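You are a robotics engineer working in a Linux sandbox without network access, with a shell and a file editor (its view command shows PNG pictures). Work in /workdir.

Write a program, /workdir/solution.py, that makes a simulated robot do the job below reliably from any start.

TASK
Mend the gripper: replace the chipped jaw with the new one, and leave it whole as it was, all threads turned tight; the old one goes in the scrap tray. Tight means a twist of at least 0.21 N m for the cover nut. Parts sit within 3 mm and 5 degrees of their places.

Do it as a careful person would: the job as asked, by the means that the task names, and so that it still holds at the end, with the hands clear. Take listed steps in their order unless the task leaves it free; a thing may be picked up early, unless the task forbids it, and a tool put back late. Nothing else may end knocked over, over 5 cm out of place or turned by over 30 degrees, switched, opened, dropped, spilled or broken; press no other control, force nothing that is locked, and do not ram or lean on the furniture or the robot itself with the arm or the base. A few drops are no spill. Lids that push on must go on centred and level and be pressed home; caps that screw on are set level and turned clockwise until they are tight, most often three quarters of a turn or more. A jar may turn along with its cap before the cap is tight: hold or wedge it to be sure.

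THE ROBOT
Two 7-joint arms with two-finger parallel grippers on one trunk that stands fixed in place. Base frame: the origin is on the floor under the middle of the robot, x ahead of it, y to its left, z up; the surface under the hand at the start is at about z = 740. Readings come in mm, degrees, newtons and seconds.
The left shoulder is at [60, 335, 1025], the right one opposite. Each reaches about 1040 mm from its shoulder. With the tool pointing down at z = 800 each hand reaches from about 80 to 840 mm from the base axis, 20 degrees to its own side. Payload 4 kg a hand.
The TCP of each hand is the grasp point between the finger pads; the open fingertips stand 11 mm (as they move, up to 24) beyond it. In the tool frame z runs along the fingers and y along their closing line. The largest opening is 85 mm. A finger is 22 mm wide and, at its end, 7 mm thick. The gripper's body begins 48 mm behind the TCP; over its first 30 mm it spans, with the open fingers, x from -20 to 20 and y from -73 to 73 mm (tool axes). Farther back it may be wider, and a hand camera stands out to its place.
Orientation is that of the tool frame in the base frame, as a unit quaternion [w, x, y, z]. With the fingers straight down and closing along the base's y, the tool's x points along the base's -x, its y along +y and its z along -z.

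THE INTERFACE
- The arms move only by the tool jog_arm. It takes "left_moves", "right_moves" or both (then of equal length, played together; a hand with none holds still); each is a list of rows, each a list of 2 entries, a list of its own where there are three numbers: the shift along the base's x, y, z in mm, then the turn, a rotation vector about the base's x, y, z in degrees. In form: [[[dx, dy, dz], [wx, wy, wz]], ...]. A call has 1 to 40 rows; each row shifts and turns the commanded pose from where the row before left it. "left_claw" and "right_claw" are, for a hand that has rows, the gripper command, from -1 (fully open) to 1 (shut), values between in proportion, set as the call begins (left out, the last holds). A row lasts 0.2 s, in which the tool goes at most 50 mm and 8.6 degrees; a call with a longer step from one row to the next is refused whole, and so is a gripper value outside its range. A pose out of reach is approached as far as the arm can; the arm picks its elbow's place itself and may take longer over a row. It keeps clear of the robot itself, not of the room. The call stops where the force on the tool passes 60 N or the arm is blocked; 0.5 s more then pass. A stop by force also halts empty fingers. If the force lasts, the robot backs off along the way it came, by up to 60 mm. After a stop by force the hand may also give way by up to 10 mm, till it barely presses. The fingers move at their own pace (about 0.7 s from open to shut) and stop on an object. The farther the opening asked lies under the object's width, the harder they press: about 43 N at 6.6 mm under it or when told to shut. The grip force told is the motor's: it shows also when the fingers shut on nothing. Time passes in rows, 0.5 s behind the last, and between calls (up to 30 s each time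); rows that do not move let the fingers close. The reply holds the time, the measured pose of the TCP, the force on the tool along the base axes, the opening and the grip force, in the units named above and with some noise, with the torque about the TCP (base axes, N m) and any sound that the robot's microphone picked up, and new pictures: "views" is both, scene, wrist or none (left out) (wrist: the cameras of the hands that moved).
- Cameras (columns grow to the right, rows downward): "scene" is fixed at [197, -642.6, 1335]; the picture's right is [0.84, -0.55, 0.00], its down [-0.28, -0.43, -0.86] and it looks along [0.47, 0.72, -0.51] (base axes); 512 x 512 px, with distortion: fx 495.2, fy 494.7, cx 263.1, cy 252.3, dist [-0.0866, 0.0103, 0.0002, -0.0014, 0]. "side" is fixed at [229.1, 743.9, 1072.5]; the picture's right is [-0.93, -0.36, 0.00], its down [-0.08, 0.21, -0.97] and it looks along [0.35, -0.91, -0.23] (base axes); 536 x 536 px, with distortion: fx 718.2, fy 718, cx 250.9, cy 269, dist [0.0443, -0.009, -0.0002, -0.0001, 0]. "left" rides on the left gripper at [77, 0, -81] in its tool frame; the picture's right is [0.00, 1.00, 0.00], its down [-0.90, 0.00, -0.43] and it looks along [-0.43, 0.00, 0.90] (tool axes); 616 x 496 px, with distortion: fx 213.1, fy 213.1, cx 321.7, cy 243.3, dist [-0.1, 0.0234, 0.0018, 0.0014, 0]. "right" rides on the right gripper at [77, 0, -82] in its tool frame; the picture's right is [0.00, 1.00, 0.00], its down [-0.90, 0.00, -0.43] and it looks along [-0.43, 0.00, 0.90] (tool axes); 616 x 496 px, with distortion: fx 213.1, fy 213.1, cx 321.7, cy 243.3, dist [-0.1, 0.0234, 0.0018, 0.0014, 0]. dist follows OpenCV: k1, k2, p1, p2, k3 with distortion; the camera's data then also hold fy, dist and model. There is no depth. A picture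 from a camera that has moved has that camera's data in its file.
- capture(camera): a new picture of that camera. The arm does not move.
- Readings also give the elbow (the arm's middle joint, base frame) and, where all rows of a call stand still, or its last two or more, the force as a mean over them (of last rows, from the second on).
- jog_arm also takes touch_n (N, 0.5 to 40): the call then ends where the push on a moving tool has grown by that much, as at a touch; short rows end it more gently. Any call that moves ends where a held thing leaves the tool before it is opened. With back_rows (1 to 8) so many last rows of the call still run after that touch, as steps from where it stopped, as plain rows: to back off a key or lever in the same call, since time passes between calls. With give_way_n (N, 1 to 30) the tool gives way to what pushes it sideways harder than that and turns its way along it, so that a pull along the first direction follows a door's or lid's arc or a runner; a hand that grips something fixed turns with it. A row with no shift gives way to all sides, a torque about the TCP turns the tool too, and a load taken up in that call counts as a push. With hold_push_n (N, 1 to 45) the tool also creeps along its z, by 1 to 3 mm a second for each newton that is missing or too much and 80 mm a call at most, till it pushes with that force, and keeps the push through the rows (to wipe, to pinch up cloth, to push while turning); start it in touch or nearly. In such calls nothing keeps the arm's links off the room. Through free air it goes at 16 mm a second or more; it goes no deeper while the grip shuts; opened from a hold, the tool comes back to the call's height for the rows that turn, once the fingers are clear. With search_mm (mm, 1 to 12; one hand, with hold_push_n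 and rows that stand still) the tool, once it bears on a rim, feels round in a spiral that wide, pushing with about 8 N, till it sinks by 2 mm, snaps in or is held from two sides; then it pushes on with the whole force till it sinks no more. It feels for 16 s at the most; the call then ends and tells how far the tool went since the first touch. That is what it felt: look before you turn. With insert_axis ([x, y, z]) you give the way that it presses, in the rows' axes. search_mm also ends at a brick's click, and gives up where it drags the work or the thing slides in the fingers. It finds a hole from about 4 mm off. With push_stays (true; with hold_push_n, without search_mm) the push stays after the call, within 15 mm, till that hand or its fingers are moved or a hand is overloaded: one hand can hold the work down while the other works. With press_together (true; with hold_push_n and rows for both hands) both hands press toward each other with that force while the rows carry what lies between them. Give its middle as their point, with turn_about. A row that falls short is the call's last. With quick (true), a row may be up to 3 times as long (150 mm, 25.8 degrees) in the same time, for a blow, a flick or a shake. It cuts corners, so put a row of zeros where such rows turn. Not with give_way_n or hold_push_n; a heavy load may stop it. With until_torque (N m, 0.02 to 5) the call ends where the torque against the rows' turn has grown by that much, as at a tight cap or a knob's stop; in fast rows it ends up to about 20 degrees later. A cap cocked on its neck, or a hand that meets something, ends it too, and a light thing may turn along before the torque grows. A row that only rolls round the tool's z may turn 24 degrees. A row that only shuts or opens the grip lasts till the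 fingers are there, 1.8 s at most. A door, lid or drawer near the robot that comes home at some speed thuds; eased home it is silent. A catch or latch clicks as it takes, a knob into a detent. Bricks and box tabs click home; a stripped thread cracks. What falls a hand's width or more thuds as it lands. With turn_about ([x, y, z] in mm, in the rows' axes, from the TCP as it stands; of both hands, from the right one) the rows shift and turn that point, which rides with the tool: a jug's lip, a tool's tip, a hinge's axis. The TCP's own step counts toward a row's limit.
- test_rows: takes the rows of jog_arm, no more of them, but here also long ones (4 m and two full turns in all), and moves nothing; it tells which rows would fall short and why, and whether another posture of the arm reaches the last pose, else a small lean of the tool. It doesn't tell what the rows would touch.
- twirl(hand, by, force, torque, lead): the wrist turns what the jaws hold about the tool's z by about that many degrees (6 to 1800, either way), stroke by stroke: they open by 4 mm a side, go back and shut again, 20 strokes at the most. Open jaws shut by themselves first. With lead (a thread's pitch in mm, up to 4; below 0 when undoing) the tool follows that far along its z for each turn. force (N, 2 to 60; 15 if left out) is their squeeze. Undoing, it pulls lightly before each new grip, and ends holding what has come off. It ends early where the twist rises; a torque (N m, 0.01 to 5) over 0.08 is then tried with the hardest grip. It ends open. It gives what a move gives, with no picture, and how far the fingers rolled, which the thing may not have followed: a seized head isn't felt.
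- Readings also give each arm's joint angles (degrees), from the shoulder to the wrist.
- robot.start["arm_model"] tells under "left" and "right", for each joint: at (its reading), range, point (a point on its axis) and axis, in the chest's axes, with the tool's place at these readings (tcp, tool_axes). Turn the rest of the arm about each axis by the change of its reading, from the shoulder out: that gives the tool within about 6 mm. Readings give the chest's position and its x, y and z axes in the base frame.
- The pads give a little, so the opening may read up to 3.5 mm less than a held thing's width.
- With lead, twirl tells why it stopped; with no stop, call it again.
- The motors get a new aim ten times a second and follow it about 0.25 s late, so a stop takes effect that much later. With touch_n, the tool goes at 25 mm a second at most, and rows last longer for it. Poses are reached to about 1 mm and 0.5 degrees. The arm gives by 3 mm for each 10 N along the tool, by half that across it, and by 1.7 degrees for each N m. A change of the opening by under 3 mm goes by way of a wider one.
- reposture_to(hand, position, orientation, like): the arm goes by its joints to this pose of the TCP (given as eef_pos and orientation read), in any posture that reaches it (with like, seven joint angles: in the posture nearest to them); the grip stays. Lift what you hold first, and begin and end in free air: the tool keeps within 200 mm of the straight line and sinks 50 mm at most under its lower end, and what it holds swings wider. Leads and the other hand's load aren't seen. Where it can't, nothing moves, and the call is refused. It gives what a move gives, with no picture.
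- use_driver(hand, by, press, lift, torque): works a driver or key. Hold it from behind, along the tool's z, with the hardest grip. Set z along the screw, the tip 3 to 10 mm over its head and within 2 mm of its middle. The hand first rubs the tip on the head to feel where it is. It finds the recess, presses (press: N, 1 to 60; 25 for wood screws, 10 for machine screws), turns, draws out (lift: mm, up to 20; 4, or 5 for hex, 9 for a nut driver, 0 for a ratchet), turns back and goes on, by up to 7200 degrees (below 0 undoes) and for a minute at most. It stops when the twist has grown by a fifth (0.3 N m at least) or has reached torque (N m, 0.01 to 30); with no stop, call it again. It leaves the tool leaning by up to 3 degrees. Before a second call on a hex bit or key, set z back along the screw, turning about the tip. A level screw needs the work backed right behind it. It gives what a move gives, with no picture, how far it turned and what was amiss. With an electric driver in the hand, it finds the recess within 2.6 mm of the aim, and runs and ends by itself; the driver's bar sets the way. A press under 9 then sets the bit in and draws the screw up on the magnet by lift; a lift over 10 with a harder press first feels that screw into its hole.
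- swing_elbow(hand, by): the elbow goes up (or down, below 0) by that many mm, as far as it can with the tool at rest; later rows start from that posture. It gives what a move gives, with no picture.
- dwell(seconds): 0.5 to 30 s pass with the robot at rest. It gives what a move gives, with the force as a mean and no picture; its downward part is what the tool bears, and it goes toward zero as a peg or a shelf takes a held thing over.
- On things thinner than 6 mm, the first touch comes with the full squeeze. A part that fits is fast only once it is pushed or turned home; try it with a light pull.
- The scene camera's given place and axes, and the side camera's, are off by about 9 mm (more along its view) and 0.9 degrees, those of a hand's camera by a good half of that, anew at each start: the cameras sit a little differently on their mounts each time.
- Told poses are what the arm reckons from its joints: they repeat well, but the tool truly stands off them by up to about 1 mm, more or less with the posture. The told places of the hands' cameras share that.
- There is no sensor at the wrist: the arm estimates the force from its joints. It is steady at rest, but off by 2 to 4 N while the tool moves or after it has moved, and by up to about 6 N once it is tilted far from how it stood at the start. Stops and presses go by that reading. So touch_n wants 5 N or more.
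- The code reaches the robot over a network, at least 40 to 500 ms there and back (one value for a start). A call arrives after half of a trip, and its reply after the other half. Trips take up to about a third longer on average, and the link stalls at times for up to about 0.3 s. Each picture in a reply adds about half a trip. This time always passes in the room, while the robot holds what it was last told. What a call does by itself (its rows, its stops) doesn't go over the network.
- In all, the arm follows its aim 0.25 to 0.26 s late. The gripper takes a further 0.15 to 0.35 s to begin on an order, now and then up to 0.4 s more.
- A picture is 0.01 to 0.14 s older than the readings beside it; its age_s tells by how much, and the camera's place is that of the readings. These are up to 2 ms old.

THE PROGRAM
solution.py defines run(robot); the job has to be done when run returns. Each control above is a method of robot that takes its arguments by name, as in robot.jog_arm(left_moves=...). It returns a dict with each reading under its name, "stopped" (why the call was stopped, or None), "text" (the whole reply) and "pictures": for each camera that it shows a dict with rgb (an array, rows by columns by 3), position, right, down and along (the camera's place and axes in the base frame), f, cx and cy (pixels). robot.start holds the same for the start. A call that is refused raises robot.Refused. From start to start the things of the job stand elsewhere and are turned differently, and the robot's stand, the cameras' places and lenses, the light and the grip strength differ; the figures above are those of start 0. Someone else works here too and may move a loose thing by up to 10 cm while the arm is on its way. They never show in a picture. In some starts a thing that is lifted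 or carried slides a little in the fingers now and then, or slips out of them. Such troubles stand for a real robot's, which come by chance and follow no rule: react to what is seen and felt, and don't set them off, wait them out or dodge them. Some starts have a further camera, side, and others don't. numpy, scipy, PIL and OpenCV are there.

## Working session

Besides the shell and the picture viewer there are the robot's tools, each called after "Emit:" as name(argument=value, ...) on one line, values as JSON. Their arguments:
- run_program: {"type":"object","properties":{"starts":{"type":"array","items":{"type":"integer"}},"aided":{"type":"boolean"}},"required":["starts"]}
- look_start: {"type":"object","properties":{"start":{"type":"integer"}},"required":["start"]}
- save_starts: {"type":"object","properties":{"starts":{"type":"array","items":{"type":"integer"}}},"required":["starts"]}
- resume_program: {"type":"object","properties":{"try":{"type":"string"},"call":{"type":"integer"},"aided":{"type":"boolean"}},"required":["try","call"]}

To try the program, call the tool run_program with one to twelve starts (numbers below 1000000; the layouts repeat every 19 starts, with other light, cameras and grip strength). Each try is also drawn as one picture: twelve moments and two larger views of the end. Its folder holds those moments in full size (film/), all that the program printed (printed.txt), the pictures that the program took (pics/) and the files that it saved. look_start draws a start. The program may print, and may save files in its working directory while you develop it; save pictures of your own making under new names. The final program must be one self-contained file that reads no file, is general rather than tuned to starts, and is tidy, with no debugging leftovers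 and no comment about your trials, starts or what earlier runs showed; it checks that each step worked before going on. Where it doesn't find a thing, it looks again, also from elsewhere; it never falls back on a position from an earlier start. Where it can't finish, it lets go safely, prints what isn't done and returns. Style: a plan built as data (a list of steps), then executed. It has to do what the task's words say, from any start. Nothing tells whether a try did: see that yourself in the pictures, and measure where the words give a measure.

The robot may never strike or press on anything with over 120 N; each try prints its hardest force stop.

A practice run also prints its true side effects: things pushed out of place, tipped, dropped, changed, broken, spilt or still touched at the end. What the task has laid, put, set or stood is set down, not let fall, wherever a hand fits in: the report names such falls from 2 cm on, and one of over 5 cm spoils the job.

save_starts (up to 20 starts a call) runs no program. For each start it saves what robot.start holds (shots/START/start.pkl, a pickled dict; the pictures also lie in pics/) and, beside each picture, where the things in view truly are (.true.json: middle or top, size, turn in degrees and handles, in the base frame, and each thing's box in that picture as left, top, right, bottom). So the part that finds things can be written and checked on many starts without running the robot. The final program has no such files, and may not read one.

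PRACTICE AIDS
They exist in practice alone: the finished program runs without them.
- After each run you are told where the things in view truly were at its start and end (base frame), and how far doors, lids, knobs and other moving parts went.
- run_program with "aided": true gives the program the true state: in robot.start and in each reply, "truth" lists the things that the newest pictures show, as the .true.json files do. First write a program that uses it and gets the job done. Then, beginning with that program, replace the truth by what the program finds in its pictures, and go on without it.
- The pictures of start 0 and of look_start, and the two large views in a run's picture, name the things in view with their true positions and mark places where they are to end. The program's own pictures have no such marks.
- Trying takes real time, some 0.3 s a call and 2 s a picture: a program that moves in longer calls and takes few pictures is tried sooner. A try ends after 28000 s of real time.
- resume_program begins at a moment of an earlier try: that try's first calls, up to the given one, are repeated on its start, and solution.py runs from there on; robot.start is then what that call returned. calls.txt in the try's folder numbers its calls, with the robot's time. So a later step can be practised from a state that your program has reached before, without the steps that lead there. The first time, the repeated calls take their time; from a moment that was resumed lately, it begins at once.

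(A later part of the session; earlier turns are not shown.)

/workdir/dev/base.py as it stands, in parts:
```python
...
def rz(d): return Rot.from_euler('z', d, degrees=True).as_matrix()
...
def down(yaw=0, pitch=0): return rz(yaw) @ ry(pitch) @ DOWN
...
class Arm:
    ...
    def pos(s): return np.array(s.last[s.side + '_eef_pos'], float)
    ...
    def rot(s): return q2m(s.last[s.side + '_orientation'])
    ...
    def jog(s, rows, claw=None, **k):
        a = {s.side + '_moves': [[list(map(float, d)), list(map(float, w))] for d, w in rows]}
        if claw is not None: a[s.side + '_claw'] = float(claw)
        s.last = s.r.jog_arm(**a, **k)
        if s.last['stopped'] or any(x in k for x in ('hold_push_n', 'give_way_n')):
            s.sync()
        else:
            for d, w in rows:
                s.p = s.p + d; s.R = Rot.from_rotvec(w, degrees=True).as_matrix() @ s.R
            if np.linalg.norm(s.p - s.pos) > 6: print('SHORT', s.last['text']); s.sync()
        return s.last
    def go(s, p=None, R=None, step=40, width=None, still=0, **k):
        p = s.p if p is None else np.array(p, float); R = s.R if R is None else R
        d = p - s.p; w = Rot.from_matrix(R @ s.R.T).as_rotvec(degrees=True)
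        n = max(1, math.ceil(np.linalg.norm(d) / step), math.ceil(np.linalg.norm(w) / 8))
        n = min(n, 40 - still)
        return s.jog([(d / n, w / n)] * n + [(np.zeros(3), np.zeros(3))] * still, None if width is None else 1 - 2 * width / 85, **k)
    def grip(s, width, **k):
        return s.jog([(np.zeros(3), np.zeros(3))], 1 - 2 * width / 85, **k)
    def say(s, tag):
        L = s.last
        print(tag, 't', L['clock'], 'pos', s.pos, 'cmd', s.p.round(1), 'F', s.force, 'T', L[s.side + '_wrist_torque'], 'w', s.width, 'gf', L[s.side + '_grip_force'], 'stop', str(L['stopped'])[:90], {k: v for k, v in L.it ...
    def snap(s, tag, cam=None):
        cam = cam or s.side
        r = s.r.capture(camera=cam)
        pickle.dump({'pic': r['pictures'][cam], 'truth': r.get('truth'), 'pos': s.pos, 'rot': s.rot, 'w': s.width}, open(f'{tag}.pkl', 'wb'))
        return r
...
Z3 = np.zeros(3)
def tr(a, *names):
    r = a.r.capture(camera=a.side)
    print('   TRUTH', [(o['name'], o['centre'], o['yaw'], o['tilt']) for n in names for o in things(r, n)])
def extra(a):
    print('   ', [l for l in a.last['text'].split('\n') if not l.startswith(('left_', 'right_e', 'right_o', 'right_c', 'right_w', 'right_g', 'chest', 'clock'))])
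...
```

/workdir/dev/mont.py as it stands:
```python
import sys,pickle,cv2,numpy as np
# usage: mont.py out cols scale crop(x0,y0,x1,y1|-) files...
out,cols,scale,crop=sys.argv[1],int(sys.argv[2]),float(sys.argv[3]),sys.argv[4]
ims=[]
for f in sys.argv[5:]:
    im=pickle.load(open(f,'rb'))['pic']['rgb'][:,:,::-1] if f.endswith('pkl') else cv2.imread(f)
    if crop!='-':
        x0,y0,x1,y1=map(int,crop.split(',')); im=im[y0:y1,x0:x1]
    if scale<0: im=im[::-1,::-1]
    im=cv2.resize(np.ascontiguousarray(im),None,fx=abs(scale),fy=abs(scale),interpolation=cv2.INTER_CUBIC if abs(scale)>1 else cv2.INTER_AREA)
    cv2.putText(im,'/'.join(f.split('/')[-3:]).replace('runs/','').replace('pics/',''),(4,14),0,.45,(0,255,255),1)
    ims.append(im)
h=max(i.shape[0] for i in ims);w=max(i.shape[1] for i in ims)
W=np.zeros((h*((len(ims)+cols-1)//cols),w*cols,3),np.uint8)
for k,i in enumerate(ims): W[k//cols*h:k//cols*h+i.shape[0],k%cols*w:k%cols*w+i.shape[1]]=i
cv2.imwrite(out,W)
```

```bash
cd /workdir; r=$(ls -d runs/* | tail -1); echo $r; cat $r/printed.txt; python3 dev/mont.py my/b.png 3 2.2 170,110,470,360 $r/g[0-8].pkl $r/cover_up.pkl
```

```text
runs/005_start13
above t 650.8 pos [545.6 -50.3 900.1] cmd [546. -50. 900.] F [-0.2 -0.2  0.3] T [-0.04, -0.14, -0.13] w 38.0 gf 0.1 stop None {}
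at t 652.7 pos [545.7 -50.  852.3] cmd [546. -50. 853.] F [ 0.1 -0.4  0.8] T [0.15, -0.07, -0.15] w 38.0 gf 0.1 stop None {}
grip t 654.4 pos [546.  -49.9 852.7] cmd [546. -50. 853.] F [ 1.1 -0.1  1. ] T [0.07, -0.05, -0.1] w 28.4 gf 32.3 stop None {}
pull t 656.5 pos [546.  -49.8 854.4] cmd [546. -50. 854.] F [ 0.2 -0.4  0.5] T [-0.11, -0.13, -0.03] w 28.4 gf 32.4 stop None {}
pull t 658.6 pos [546.1 -49.7 854.1] cmd [546. -50. 855.] F [ 0.  -1.  -0.3] T [0.11, -0.3, -0.06] w 28.4 gf 32.5 stop None {}
pull t 659.9 pos [545.8 -49.9 855.3] cmd [546. -50. 856.] F [ 0.2 -0.8 -0.5] T [0.12, -0.16, -0.11] w 28.4 gf 32.5 stop None {}
pull t 661.2 pos [545.6 -50.  856.8] cmd [546. -50. 857.] F [ 0.1 -0.8 -0.2] T [0.17, -0.12, -0.07] w 28.4 gf 32.5 stop None {}
pull t 662.6 pos [545.7 -49.9 857.4] cmd [546. -50. 858.] F [-0.1 -1.  -0.3] T [0.19, -0.13, -0.28] w 28.4 gf 33.3 stop None {}
pull t 663.9 pos [545.6 -50.  858.9] cmd [546. -50. 859.] F [-0.2 -0.6 -0.3] T [0.19, -0.24, -0.08] w 28.4 gf 32.7 stop None {}
pull t 665.3 pos [545.3 -50.  859.6] cmd [546. -50. 860.] F [ 0.3 -0.5 -0.3] T [0.09, -0.2, -0.09] w 28.4 gf 33.1 stop None {}
pull t 666.6 pos [545.4 -49.8 860.3] cmd [546. -50. 861.] F [ 0.6 -0.1 -0.5] T [-0.08, -0.11, -0.13] w 28.4 gf 32.7 stop None {}
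   TRUTH [('cover nut', [546.0, -50.0, 844.0], -90.0, 0), ('cover nut', [421.0, 9.0, 750.0], -90.0, 0)]
up t 669.7 pos [545.3 -49.6 911.2] cmd [546. -50. 911.] F [ 0.5 -1.1 -0.6] T [0.16, -0.05, -0.15] w 28.4 gf 32.7 stop None {}
   TRUTH [('cover nut', [545.0, -50.0, 894.0], -90.0, 0), ('cover nut', [421.0, 9.0, 750.0], -90.0, 0)]
set t 675.1 pos [419.9 -59.8 766.8] cmd [419.9 -59.8 766.8] F [-0.1 -1.1  1. ] T [0.16, -0.1, -0.15] w 28.4 gf 32.4 stop stopped in row 7 (right hand): the force on the tool changed by as much as was asked; the  {}
    ['right_joint angles: [28.5, 42.5, -12.3, 105.2, 14.9, 33.9, 40.2]', "right joints allow a turn about the tool's z of: [280.0, -180.0]", "stopped in row 7 (right hand): the force on the tool changed by as much as was asked; the commanded pose now lies on the row's line, as far along as the tool got"]
   TRUTH [('cover nut', [420.0, -60.0, 750.0], -90.0, 0), ('cover nut', [421.0, 9.0, 750.0], -90.0, 0)]
boss t 684.6 pos [589.1 -50.2 846.1] cmd [590. -50. 846.] F [ 0.1  0.9 -0.1] T [-0.1, -0.13, 0.04] w 40.9 gf 0.2 stop None {}
grip t 686.4 pos [589.3 -50.4 846.4] cmd [590. -50. 846.] F [0.4 0.4 1.1] T [-0.03, 0.02, 0.04] w 28.1 gf 32.9 stop None {}
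up t 691.0 pos [589.4 -49.9 920. ] cmd [590. -50. 920.] F [-0.6 -0.1 -3.1] T [0.07, -0.36, -0.02] w 28.1 gf 32.9 stop None {}
   TRUTH [('gripper cover', [589.0, -50.0, 897.0], -90.0, 0), ('drive wedge', [590.0, -50.0, 802.0], -90.0, 0), ('chipped jaw', [590.0, -85.0, 829.0], -90.0, 0), ('gripper jaw', [590.0, -15.0, 829.0], 90.0, 0)]
set t 697.2 pos [449.2 149.8 774.4] cmd [449.2 149.8 774.4] F [-0.2 -0.2 -0.8] T [-0.01, -0.04, -0.17] w 28.1 gf 32.5 stop stopped in row 4 (right hand): the force on the tool changed by as much as was asked; the  {}
   TRUTH [('gripper cover', [449.0, 151.0, 752.0], -90.0, 0)]
g0 t 704.8 pos [589.7 -83.1 890.5] cmd [590.  -83.8 890.6] F [-0.4 -0.4  0.5] T [0.05, -0.2, 0.06] w 85.1 gf 0.0 stop None {}
g1 t 707.5 pos [590.9 -51.7 888.4] cmd [590.  -51.7 888.5] F [0.  0.  0.9] T [0.03, -0.15, -0.11] w 85.1 gf 0.1 stop None {}
SHORT clock: 710.2
left_eef_pos: [399.6, 399.4, 1100.0]
left_orientation: [0.0, 0.0, 1.0, 0.0]
left_contact_force: [-2.5, 0.9, -0.2]
left_wrist_torque: [-0.31, -0.54, -0.03]
left_grip_width: 85.1
left_grip_force: 0.0
left_joint angles: [-69.4, 15.3, -73.6, 90.2, 14.7, 85.6, 175.2]
left_elbow: [88.1, 431.9, 1431.9]
right_eef_pos: [590.6, 13.7, 892.8]
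right_orientation: [0.176, 0.685, 0.686, -0.17]
right_contact_force: [-0.3, 1.0, 1.6]
right_wrist_torque: [0.12, -0.14, -0.14]
right_grip_width: 85.1
right_grip_force: 0.1
right_joint angles: [42.7, 77.4, -4.7, 3.8, 27.9, 116.7, 54.4]
right_elbow: [365.9, -56.1, 1116.9]
right hand out of reach, approached as far as the arm can: row 5 (row 5: joint 4, 6 at its end (1 is at the shoulder); short by 14.0 mm and 6.0 degrees)
right joints allow a turn about the tool's z of: [230.0, -120.0]
chest position: [0.1, -0.0, 1024.7]
chest axes: [[1.0, 0.0, 0.0], [0.0, 1.0, 0.0], [0.0, 0.0, 1.0]]
g2 t 710.2 pos [590.6  13.7 892.8] cmd [590.6  13.7 892.8] F [-0.3  1.   1.6] T [0.12, -0.14, -0.14] w 85.1 gf 0.1 stop None {}
g3 t 713.0 pos [541.4  -1.6 891.2] cmd [541.5  -1.5 890.5] F [ 0.  -0.2 -0.4] T [-0.02, -0.14, -0.11] w 85.1 gf 0.0 stop None {}
SHORT clock: 716.4
left_eef_pos: [399.6, 399.4, 1100.0]
left_orientation: [0.0, 0.0, 1.0, 0.0]
left_contact_force: [-2.6, -0.3, -0.5]
left_wrist_torque: [-0.05, -0.48, 0.09]
left_grip_width: 85.1
left_grip_force: 0.2
left_joint angles: [-69.4, 15.3, -73.6, 90.2, 14.7, 85.5, 175.3]
left_elbow: [88.1, 431.9, 1431.9]
right_eef_pos: [616.1, -45.5, 886.4]
right_orientation: [-0.167, 0.04, 0.985, -0.011]
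right_contact_force: [-1.2, 0.3, 2.6]
right_wrist_torque: [0.01, -0.37, -0.07]
right_grip_width: 85.1
right_grip_force: 0.1
right_joint angles: [22.7, 77.0, -31.6, 3.9, 22.7, 117.2, 147.9]
right_elbow: [439.9, -177.9, 1122.9]
right hand out of reach, approached as far as the arm can: row 10 (row 10: joint 4, 6 at its end (1 is at the shoulder); short by 10.0 mm and 7.0 degrees)
right joints allow a turn about the tool's z of: [320.0, -30.0]
chest position: [0.1, -0.0, 1024.7]
chest axes: [[1.0, 0.0, 0.0], [0.0, 1.0, 0.0], [0.0, 0.0, 1.0]]
g4 t 716.4 pos [616.1 -45.5 886.4] cmd [616.1 -45.5 886.4] F [-1.2  0.3  2.6] T [0.01, -0.37, -0.07] w 85.1 gf 0.1 stop None {}
g5 t 718.6 pos [591.3 -49.6 888.2] cmd [591.8 -50.  888.5] F [ 0.2  0.  -0.1] T [-0.02, -0.04, -0.09] w 85.1 gf 0.0 stop None {}
g6 t 720.9 pos [539.1 -49.9 880.9] cmd [538.8 -50.  880.6] F [ 0.7 -1.1 -0.1] T [0.22, -0.18, 0.12] w 85.1 gf 0.0 stop None {}
g7 t 723.6 pos [522.5 -48.2 857.9] cmd [523.4 -50.  858.2] F [-0.4 -1.3  0.8] T [0.2, -0.24, 0.26] w 85.1 gf 0.0 stop None {}
```

View /workdir/my/b.png

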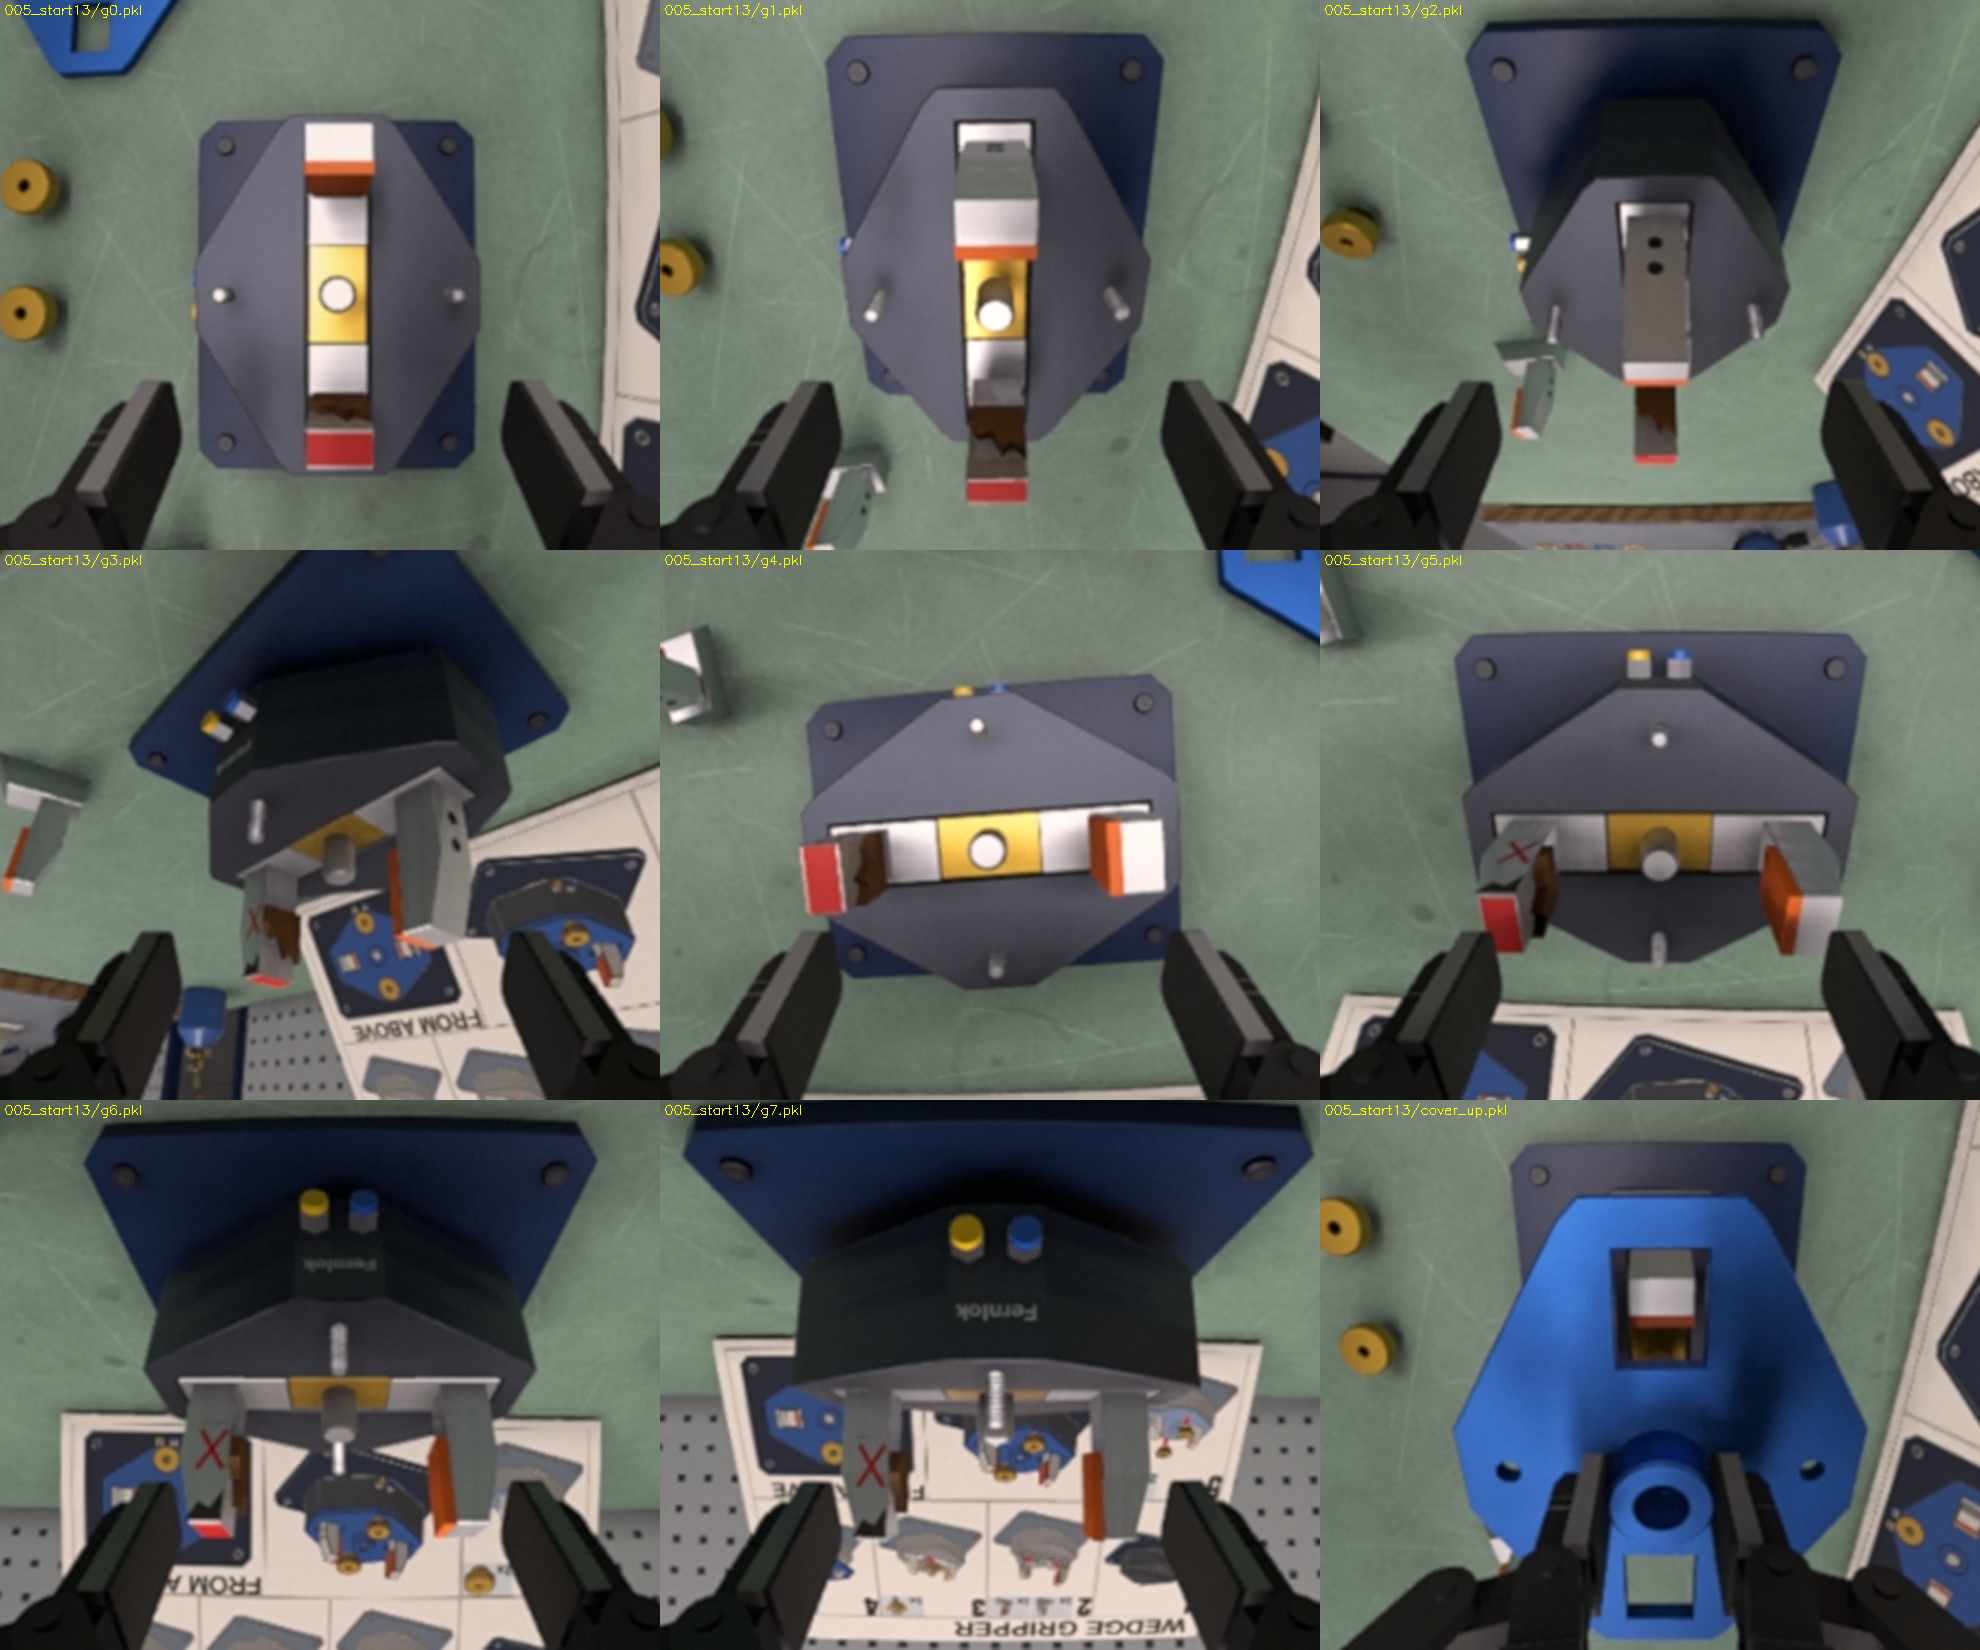

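```bash
cd /workdir; tail -2 runs/005_start13/calls.txt; sed -i "s/print('SHORT', s.last\['text'\])/print('SHORT', [l for l in s.last['text'].split('\\\\n') if 'reach' in l])/" dev/base.py; cat >> dev/base.py <<'E'
def exact(a, p, R=None, tol=0.25):
    p = np.array(p, float); R = a.R if R is None else R
    a.go(p, R)
    for i in range(4):
        e = p - a.pos; w = Rot.from_matrix(R @ a.rot.T).as_rotvec(degrees=True)
        print('      err', e.round(2), w.round(2), a.last['clock'])
        if np.linalg.norm(e[:2]) < tol and np.linalg.norm(w) < .25: break
        a.jog([(e, w)])
E
cat dev/base.py - > solution.py <<'E'
def run(robot):
    a = Arm(robot, 'right')
    R = down(-90)
    ALL = ('drive wedge', 'new jaw', 'chipped jaw', 'gripper jaw', 'gripper cover')
    a.go([590, -50, 900], R, width=30); a.go([590, -50, 860], step=10); exact(a, [589.5, -50.5, 838.5], R); a.say('wedge'); a.snap('wedge_at')
    a.grip(0); a.say('grip'); a.snap('wedge_grip'); pw = a.pos
    a.go(a.p + [0, 0, 60], step=5, touch_n=15, still=3); a.say('up'); a.snap('wedge_up'); tr(a, *ALL)
    a.go([590, -50, 940]); a.go([449, 150, 900]); a.go([449, 150, 850]); exact(a, [449, 150.3, 832], R); a.snap('wedge_over')
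    a.go(a.p - [0, 0, 26], step=2, touch_n=6); a.say('set'); tr(a, *ALL); pw2 = a.pos
    a.grip(30); a.go(a.p + [0, 0, 40]); a.snap('wedge_parked'); a.go([449, 150, 930]); tr(a, *ALL)
    Rt = down(-90, 20)
    a.go([590, -96, 930], Rt, width=40); exact(a, [589.5, -100, 855], Rt); a.snap('old_at'); a.grip(0); a.say('grip'); a.snap('old_grip'); pj = a.pos
    a.go(a.p + [0, 0, 50], step=5, touch_n=15, still=3); a.say('up'); tr(a, *ALL)
    a.go([590, -100, 950]); Rs = down(-135, 20)
    a.go([600, 235, 950], Rs); a.go([600, 235, 830]); a.go([600, 235, 800], step=3, touch_n=6); a.say('set'); extra(a); a.grip(40); a.go([600, 235, 880]); a.snap('old_set'); tr(a, *ALL); a.go([590, 200, 930])
    j = np.array([489, -208, 0.]) + rz(10) @ [11, 0, 0]
    Rj = down(-170)
    a.go([489, -100, 930], down(-135)); a.go(j + [0, 0, 900], Rj); a.snap('new_over'); exact(a, j + [0, 0, 805], Rj); a.snap('new_at'); a.grip(0); a.say('grip'); a.snap('new_grip'); extra(a)
    a.go(j + [0, 0, 920]); a.snap('new_up'); tr(a, *ALL)
    R2 = down(-270)
    a.go([589.5, -96.5, 920], R2); extra(a); exact(a, [589.5, -96.5, 882], R2); a.snap('new_above'); tr(a, *ALL)
    a.go(a.p - [0, 0, 30], step=2, touch_n=6); a.say('in'); tr(a, *ALL)
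    if a.pos[2] > 862:
        a.jog([(Z3, Z3)] * 3, hold_push_n=8, search_mm=3); a.say('search'); extra(a); tr(a, *ALL)
    a.snap('new_in'); a.grip(40); a.go(a.p + [0, 0, 70]); tr(a, *ALL)
    a.go(R=down(-180)); a.go([449, 150, 930], R, width=30)
    exact(a, pw2, R); a.grip(0); a.say('grip'); a.go(a.p + [0, 0, 30], step=5); a.go([449, 150, 940]); a.go([590, -50, 940]); exact(a, pw + [0, 0, 42], R); tr(a, *ALL); a.snap('wedge_above')
    a.go(a.p - [0, 0, 46], step=3, touch_n=6); a.say('in'); tr(a, *ALL)
    if a.pos[2] > pw[2] + 2:
        a.jog([(Z3, Z3)] * 3, hold_push_n=8, search_mm=3); a.say('search'); extra(a); tr(a, *ALL)
    a.grip(30); a.go([590, -50, 930]); tr(a, *ALL)
    a.go([449, 150, 930], width=42); exact(a, [449.2, 150.3, 774], R); a.grip(0); a.say('grip'); a.go([449, 150, 920]); a.go([590, -50, 920]); exact(a, [589.5, -50.5, 905], R); a.snap('cover_above'); tr(a, *ALL)
    a.go(a.p - [0, 0, 64], step=3, touch_n=6); a.say('in'); tr(a, *ALL)
    if a.pos[2] > 849:
        a.jog([(Z3, Z3)] * 3, hold_push_n=8, search_mm=3); a.say('search'); extra(a); tr(a, *ALL)
    a.grip(40); a.go([590, -50, 910]); a.snap('cover_on')
    a.go([420, -60, 900], width=40); exact(a, [420, -60.3, 771], R); a.grip(0); a.say('grip'); a.go([420, -60, 900]); a.snap('nut_held'); a.go([545.6, -50.3, 900]); exact(a, [545.6, -50.3, 866], R); a.snap('nut_above'); tr(a, 'cover nut')
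    a.go(a.p - [0, 0, 14], step=1, touch_n=6); a.say('in'); tr(a, 'cover nut')
E
```

```text
103 723.9 s capture
104 727.7 s jog_arm
```

Emit:
resume_program(try="005_start13", call=104, aided=true)

```text
start 13: the program ran to its end; ended at 892 s after 137 calls; force stops 0; side effects: gr nut0 is still touched; picture: runs/006_start13/film.png
truly, at the start (base frame, mm): gripper jaw middle [590.0, -15.0, 829.0], turned 90.0 degrees; new jaw middle [489.0, -208.0, 777.0], turned 10.0 degrees; drive wedge middle [590.0, -50.0, 802.0], turned -90.0 degrees; gripper cover middle [590.0, -50.0, 824.0], turned -90.0 degrees; cover nut middle [546.0, -50.0, 830.0], turned -90.0 degrees; cover nut middle [634.0, -50.0, 830.0], turned -90.0 degrees; chipped jaw middle [590.0, -85.0, 829.0], turned -90.0 degrees; scrap top [610.0, 250.0, 744.0], turned -90.0 degrees; scrap tray middle [610.0, 250.0, 757.0], turned -90.0 degrees; leaflet middle [838.0, -57.0, 873.0], turned -92.0 degrees
truly, at the end (base frame, mm): gripper jaw middle [590.0, -15.0, 829.0], turned 90.0 degrees; new jaw middle [590.0, -85.0, 829.0], turned -90.0 degrees; drive wedge middle [590.0, -49.0, 846.0], turned -92.0 degrees; gripper cover middle [590.0, -50.0, 824.0], turned -90.0 degrees; cover nut middle [546.0, -50.0, 836.0], turned -90.0 degrees; cover nut middle [421.0, 9.0, 750.0], turned -90.0 degrees; chipped jaw middle [661.0, 79.0, 751.0], turned -112.0 degrees; scrap top [610.0, 250.0, 744.0], turned -90.0 degrees; leaflet middle [838.0, -57.0, 873.0], turned -92.0 degrees; scrap tray middle [610.0, 250.0, 757.0], turned -90.0 degrees
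 [('drive wedge', [449.0, 152.0, 774.0], -91.0, 0), ('new jaw', [590.0, -85.0, 829.0], -90.0, 0), ('chipped jaw', [661.0, 79.0, 751.0], -112.0, 92), ('gripper jaw', [590.0, -15.0, 829.0], 90.0, 0), ('gripper cover', [450.0, 151.0, 752.0], -90.0, 0)]
      err [0.5 0.1 1. ] [ 0.08 -0.08 -0.32] 847.8
      err [-0.5 -0.1 -0.4] [ 0.08 -0.08  0.16] 848.8
      err [ 0.5  0.3 -0.3] [ 0.08 -0.08  0.16] 849.7
      err [-0.3  0.   0.8] [ 0.08 -0.08  0.16] 850.6
grip t 853.6 pos [449.6 150.2 774.4] cmd [449.4 150.6 775.1] F [-0.8  0.   1.7] T [-0.17, -0.15, -0.13] w 28.1 gf 32.8 stop None {}
      err [1.  0.3 0.9] [-0.24  0.08 -0.16] 858.2
      err [-0.2 -0.4  0.2] [ 0.41 -0.24  0.32] 859.1
      err [-0.1 -0.2 -1.2] [-0.32 -0.   -0.16] 860.1
      err [0.  0.6 0.2] [ 0.16  0.32 -0.16] 861.0
   TRUTH [('drive wedge', [589.0, -48.0, 904.0], -92.0, 1), ('new jaw', [590.0, -85.0, 829.0], -90.0, 0), ('chipped jaw', [661.0, 79.0, 751.0], -112.0, 92), ('gripper jaw', [590.0, -15.0, 829.0], 90.0, 0), ('gripper cover', [590.0, -49.0, 882.0], -91.0, 1)]
in t 867.9 pos [590.  -50.5 846.4] cmd [590.  -50.5 846.4] F [ 0.  -0.9 -1.8] T [0.04, -0.11, -0.12] w 28.1 gf 32.9 stop stopped in row 22 (right hand): the force on the tool changed by as much as was asked; the {}
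   TRUTH [('drive wedge', [590.0, -49.0, 846.0], -92.0, 0), ('new jaw', [590.0, -85.0, 829.0], -90.0, 0), ('chipped jaw', [661.0, 79.0, 751.0], -112.0, 92), ('gripper jaw', [590.0, -15.0, 829.0], 90.0, 0), ('gripper cover', [590.0, -50.0, 824.0], -90.0, 0)]
      err [ 0.6  0.3 -0.1] [ 0.08 -0.41 -0.16] 874.6
      err [ 0.1  0.3 -0.5] [-0.08  0.08 -0.16] 875.6
      err [-0.1  0.1  0.8] [-0.08  0.08  0.32] 876.6
      err [ 0.4 -0.8 -0.4] [-0.24  0.24 -0.16] 877.5
grip t 879.8 pos [420.6 -60.1 770.7] cmd [421.  -60.4 770.8] F [-1.5  0.   0.2] T [-0.04, -0.35, 0.02] w 28.4 gf 32.7 stop None {}
      err [0.7 0.2 0.5] [ 0.08 -0.24 -0.16] 884.4
      err [-0.7 -0.4 -0.8] [ 0.08 -0.24 -0.16] 885.4
      err [ 0.  -0.1 -0.2] [-0.08  0.08  0.32] 886.3
      err [0.6 0.4 0.1] [-0.08  0.08 -0.32] 887.3
   TRUTH [('cover nut', [545.0, -50.0, 845.0], -90.0, 1), ('cover nut', [421.0, 9.0, 750.0], -90.0, 0)]
in t 891.8 pos [546.  -50.3 856.8] cmd [546.  -50.3 856.8] F [ 0.7 -0.6  1.8] T [0.07, -0.11, -0.12] w 28.4 gf 33.3 stop stopped in row 11 (right hand): the force on the tool changed by as much as was asked; the {}
   TRUTH [('cover nut', [546.0, -50.0, 836.0], -90.0, 0), ('cover nut', [421.0, 9.0, 750.0], -90.0, 0)]
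```

```bash
cd /workdir; r=$(ls -d runs/* | tail -1); echo $r; sed "s/'//g; s/\.0\b//g; s/stop None {}//; s/stop stopped in row/STOP/; s/(right hand): the force.*//" $r/printed.txt; python3 dev/mont.py my/b.png 4 1.7 180,150,460,400 $r/{wedge_at,wedge_up,wedge_over,wedge_parked,old_grip,old_set,new_over,new_grip,new_above,new_in,wedge_above,cover_above,cover_on,nut_held,nut_above}.pkl
```

```text
runs/006_start13
      err [0.3 0.1 0.2] [-0.    0.49 -0.08] 730.1
      err [0.6 0.2 0.7] [ 0.24 -0.08 -0.16] 731.1
      err [-0.4 -0.4 -0.7] [-0.32 -0.32  0.49] 732
      err [-0.4 -0.5  0.9] [ 0.24 -0.08 -0.16] 732.9
wedge t 733.9 pos [589.7 -51.5 839.4] cmd [589.6 -51.1 839.6] F [-0.4  0.4 -0.1] T [-0.04, 0.13, -0.13] w 30.4 gf 0 
grip t 735.6 pos [589.3 -51.6 838.9] cmd [589.6 -51.1 839.6] F [0.1 0.7 0. ] T [-0.15, -0.01, -0.22] w 13.9 gf 33 
up t 739.7 pos [589.2 -50.6 899.2] cmd [589.6 -51.1 899.6] F [ 0.2  0.4 -0.7] T [0.01, 0.08, -0.22] w 13.9 gf 32.6 
   TRUTH [(drive wedge, [589, -49, 862], -90, 0), (new jaw, [489, -208, 777], 10, 0), (chipped jaw, [590, -85, 829], -90, 0), (gripper jaw, [590, -15, 829], 90, 0), (gripper cover, [450, 151, 752], -90, 0)]
      err [-0.5 -0.9  0.3] [ 0.08  0.4  -0.08] 745.8
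      err [ 0.1  0.8 -0.3] [ 0.24 -0.08  0.  ] 746.7
      err [ 0.6 -0.1  0.3] [-0.24 -0.41  0.  ] 747.6
      err [-0.3  0.3 -0.2] [-0.    0.32 -0.16] 748.5
set t 753.4 pos [448.9 150.6 810.8] cmd [448.9 150.6 810.8] F [-0.1  0.5  0.5] T [-0.09, -0.04, 0.02] w 13.9 gf 32.7 STOP 13 
   TRUTH [(drive wedge, [449, 152, 774], -91, 0), (new jaw, [489, -208, 777], 10, 0), (chipped jaw, [590, -85, 829], -90, 0), (gripper jaw, [590, -15, 829], 90, 0), (gripper cover, [450, 151, 752], -90, 0)]
   TRUTH [(drive wedge, [449, 152, 774], -91, 0), (new jaw, [489, -208, 777], 10, 0), (chipped jaw, [590, -85, 829], -90, 0), (gripper jaw, [590, -15, 829], 90, 0), (gripper cover, [450, 151, 752], -90, 0)]
      err [0.3 0.9 0.4] [-0.03 -0.15 -0.11] 761.7
      err [-0.3 -0.7 -0.9] [ 0.13  0.01 -0.08] 762.9
      err [-0.5  0.3  0.2] [ 0.13  0.01 -0.08] 763.8
      err [ 0.8 -0.4  0.1] [ 0.13  0.01 -0.08] 764.8
grip t 767.4 pos [ 590.2 -100.5  854.5] cmd [589.8 -99.9 854.8] F [ 0.2 -0.1 -0.5] T [0.07, 0.08, 0.01] w 20.1 gf 33.2 
up t 771.1 pos [ 589.8 -100.1  904.2] cmd [589.8 -99.9 904.8] F [ 0.5 -0.9 -2.1] T [0.06, -0.17, 0.01] w 20.1 gf 32.5 
   TRUTH [(drive wedge, [449, 152, 774], -91, 0), (new jaw, [489, -208, 777], 10, 0), (chipped jaw, [590, -85, 879], -90, 0), (gripper jaw, [590, -15, 829], 90, 0), (gripper cover, [450, 151, 752], -90, 0)]
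set t 780 pos [601.4 233.8 799.2] cmd [600. 235. 800.] F [-1.2 -1.5  1.4] T [0.18, -0.23, 0.07] w 0 gf 27 
    [right_joint angles: [47.9, 65.2, 5.4, 45.3, -6.2, 49.9, 2.7], "right joints allow a turn about the tools z of: [200, -190]"]
   TRUTH [(drive wedge, [449, 152, 774], -91, 0), (new jaw, [489, -208, 777], 10, 0), (chipped jaw, [661, 79, 751], -112, 92), (gripper jaw, [590, -15, 829], 90, 0), (gripper cover, [450, 151, 752], -90, 0)]
      err [-1.17  0.91  0.  ] [-0.1  -0.12 -0.1 ] 790.7
      err [-0.17 -0.39  0.7 ] [-0.11 -0.01 -0.1 ] 791.6
      err [0.03 0.81 0.  ] [0.22 0.13 0.36] 792.6
      err [ 0.73 -0.59  0.3 ] [-0.22 -0.13 -0.21] 793.5
grip t 796.1 pos [ 500.4 -206.4  805.7] cmd [ 499.3 -205.3  806. ] F [ 0.4 -0.6  0.7] T [-0.12, -0.01, -0.18] w 20.1 gf 33 
    [right_mean force: [0.41, -0.23, 0.76], right_joint angles: [24.8, 38, 13.7, 103.2, -12.6, 40.3, 5.3], "right joints allow a turn about the tools z of: [220, -240]"]
   TRUTH [(drive wedge, [449, 152, 774], -91, 0), (new jaw, [490, -209, 890], 10, 0), (chipped jaw, [661, 79, 751], -112, 92), (gripper jaw, [590, -15, 829], 90, 0), (gripper cover, [450, 151, 752], -90, 0)]
    [right_joint angles: [42.4, 45.9, 38.9, 68.3, -27.6, 74.7, -95.4], "right joints allow a turn about the tools z of: [90, -320]"]
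      err [-1.2  1.2  1.4] [0.24 0.08 0.  ] 803
      err [-0.1 -0.6 -0.7] [-0.24 -0.24  0.  ] 803.9
      err [-0.4  0.1  0. ] [-0.    0.16  0.  ] 805
      err [ 0.7  0.7 -0.2] [-0.    0.16  0.  ] 805.9
   TRUTH [(drive wedge, [449, 152, 774], -91, 0), (new jaw, [590, -85, 853], -90, 0), (chipped jaw, [661, 79, 751], -112, 92), (gripper jaw, [590, -15, 829], 90, 0), (gripper cover, [450, 151, 752], -90, 0)]
in t 811.5 pos [589.8 -96.7 858.1] cmd [589.8 -96.7 858.1] F [-0.2 -0.1 -2.2] T [-0.02, -0.02, -0.25] w 20.1 gf 32.8 STOP 15 
   TRUTH [(drive wedge, [449, 152, 774], -91, 0), (new jaw, [590, -85, 829], -90, 0), (chipped jaw, [661, 79, 751], -112, 92), (gripper jaw, [590, -15, 829], 90, 0), (gripper cover, [450, 151, 752], -90, 0)]
   TRUTH [(drive wedge, [449, 152, 774], -91, 0), (new jaw, [590, -85, 829], -90, 0), (chipped jaw, [661, 79, 751], -112, 92), (gripper jaw, [590, -15, 829], 90, 0), (gripper cover, [450, 151, 752], -90, 0)]
      err [-0.6 -0.8 -0.9] [-0.    0.16  0.  ] 822.6
      err [ 0.6 -0.4  0.7] [-0.08  0.24  0.  ] 823.5
      err [-0.2  0.7 -0.6] [ 0.16 -0.32  0.  ] 824.5
      err [ 0.2 -0.3  0.2] [-0.08  0.24  0.  ] 825.4
grip t 828.3 pos [448.7 150.9 810.5] cmd [448.9 149.8 810.2] F [ 0.6 -0.7  0.1] T [0.26, -0.07, -0.11] w 13.9 gf 33 
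      err [ 0.7  0.6 -0.6] [-0.08  0.08  0.16] 835
      err [0.2 0.  1.1] [-0.08 -0.08  0.16] 836
   TRUTH [(drive wedge, [449, 152, 774], -91, 0), (new jaw, [590, -85, 829], -90, 0), (chipped jaw, [661, 79, 751], -112, 92), (gripper jaw, [590, -15, 829], 90, 0), (gripper cover, [450, 151, 752], -90, 0)]
in t 840.6 pos [589.7 -51.5 833.2] cmd [590.  -51.  834.3] F [-1.6 -0.7  0.5] T [0.09, -0.37, 0.02] w 0 gf 26.6 
   TRUTH [(drive wedge, [449, 152, 774], -91, 0), (new jaw, [590, -85, 829], -90, 0), (chipped jaw, [661, 79, 751], -112, 92), (gripper jaw, [590, -15, 829], 90, 0), (gripper cover, [450, 151, 752], -90, 0)]
   TRUTH [(drive wedge, [449, 152, 774], -91, 0), (new jaw, [590, -85, 829], -90, 0), (chipped jaw, [661, 79, 751], -112, 92), (gripper jaw, [590, -15, 829], 90, 0), (gripper cover, [450, 151, 752], -90, 0)]
      err [0.5 0.1 1. ] [ 0.08 -0.08 -0.32] 847.8
      err [-0.5 -0.1 -0.4] [ 0.08 -0.08  0.16] 848.8
      err [ 0.5  0.3 -0.3] [ 0.08 -0.08  0.16] 849.7
      err [-0.3  0.   0.8] [ 0.08 -0.08  0.16] 850.6
grip t 853.6 pos [449.6 150.2 774.4] cmd [449.4 150.6 775.1] F [-0.8  0.   1.7] T [-0.17, -0.15, -0.13] w 28.1 gf 32.8 
      err [1.  0.3 0.9] [-0.24  0.08 -0.16] 858.2
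      err [-0.2 -0.4  0.2] [ 0.41 -0.24  0.32] 859.1
      err [-0.1 -0.2 -1.2] [-0.32 -0.   -0.16] 860.1
      err [0.  0.6 0.2] [ 0.16  0.32 -0.16] 861
   TRUTH [(drive wedge, [589, -48, 904], -92, 1), (new jaw, [590, -85, 829], -90, 0), (chipped jaw, [661, 79, 751], -112, 92), (gripper jaw, [590, -15, 829], 90, 0), (gripper cover, [590, -49, 882], -91, 1)]
in t 867.9 pos [590.  -50.5 846.4] cmd [590.  -50.5 846.4] F [ 0.  -0.9 -1.8] T [0.04, -0.11, -0.12] w 28.1 gf 32.9 STOP 22 
   TRUTH [(drive wedge, [590, -49, 846], -92, 0), (new jaw, [590, -85, 829], -90, 0), (chipped jaw, [661, 79, 751], -112, 92), (gripper jaw, [590, -15, 829], 90, 0), (gripper cover, [590, -50, 824], -90, 0)]
      err [ 0.6  0.3 -0.1] [ 0.08 -0.41 -0.16] 874.6
      err [ 0.1  0.3 -0.5] [-0.08  0.08 -0.16] 875.6
      err [-0.1  0.1  0.8] [-0.08  0.08  0.32] 876.6
      err [ 0.4 -0.8 -0.4] [-0.24  0.24 -0.16] 877.5
grip t 879.8 pos [420.6 -60.1 770.7] cmd [421.  -60.4 770.8] F [-1.5  0.   0.2] T [-0.04, -0.35, 0.02] w 28.4 gf 32.7 
      err [0.7 0.2 0.5] [ 0.08 -0.24 -0.16] 884.4
      err [-0.7 -0.4 -0.8] [ 0.08 -0.24 -0.16] 885.4
      err [ 0.  -0.1 -0.2] [-0.08  0.08  0.32] 886.3
      err [0.6 0.4 0.1] [-0.08  0.08 -0.32] 887.3
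   TRUTH [(cover nut, [545, -50, 845], -90, 1), (cover nut, [421, 9, 750], -90, 0)]
in t 891.8 pos [546.  -50.3 856.8] cmd [546.  -50.3 856.8] F [ 0.7 -0.6  1.8] T [0.07, -0.11, -0.12] w 28.4 gf 33.3 STOP 11 
   TRUTH [(cover nut, [546, -50, 836], -90, 0), (cover nut, [421, 9, 750], -90, 0)]
```

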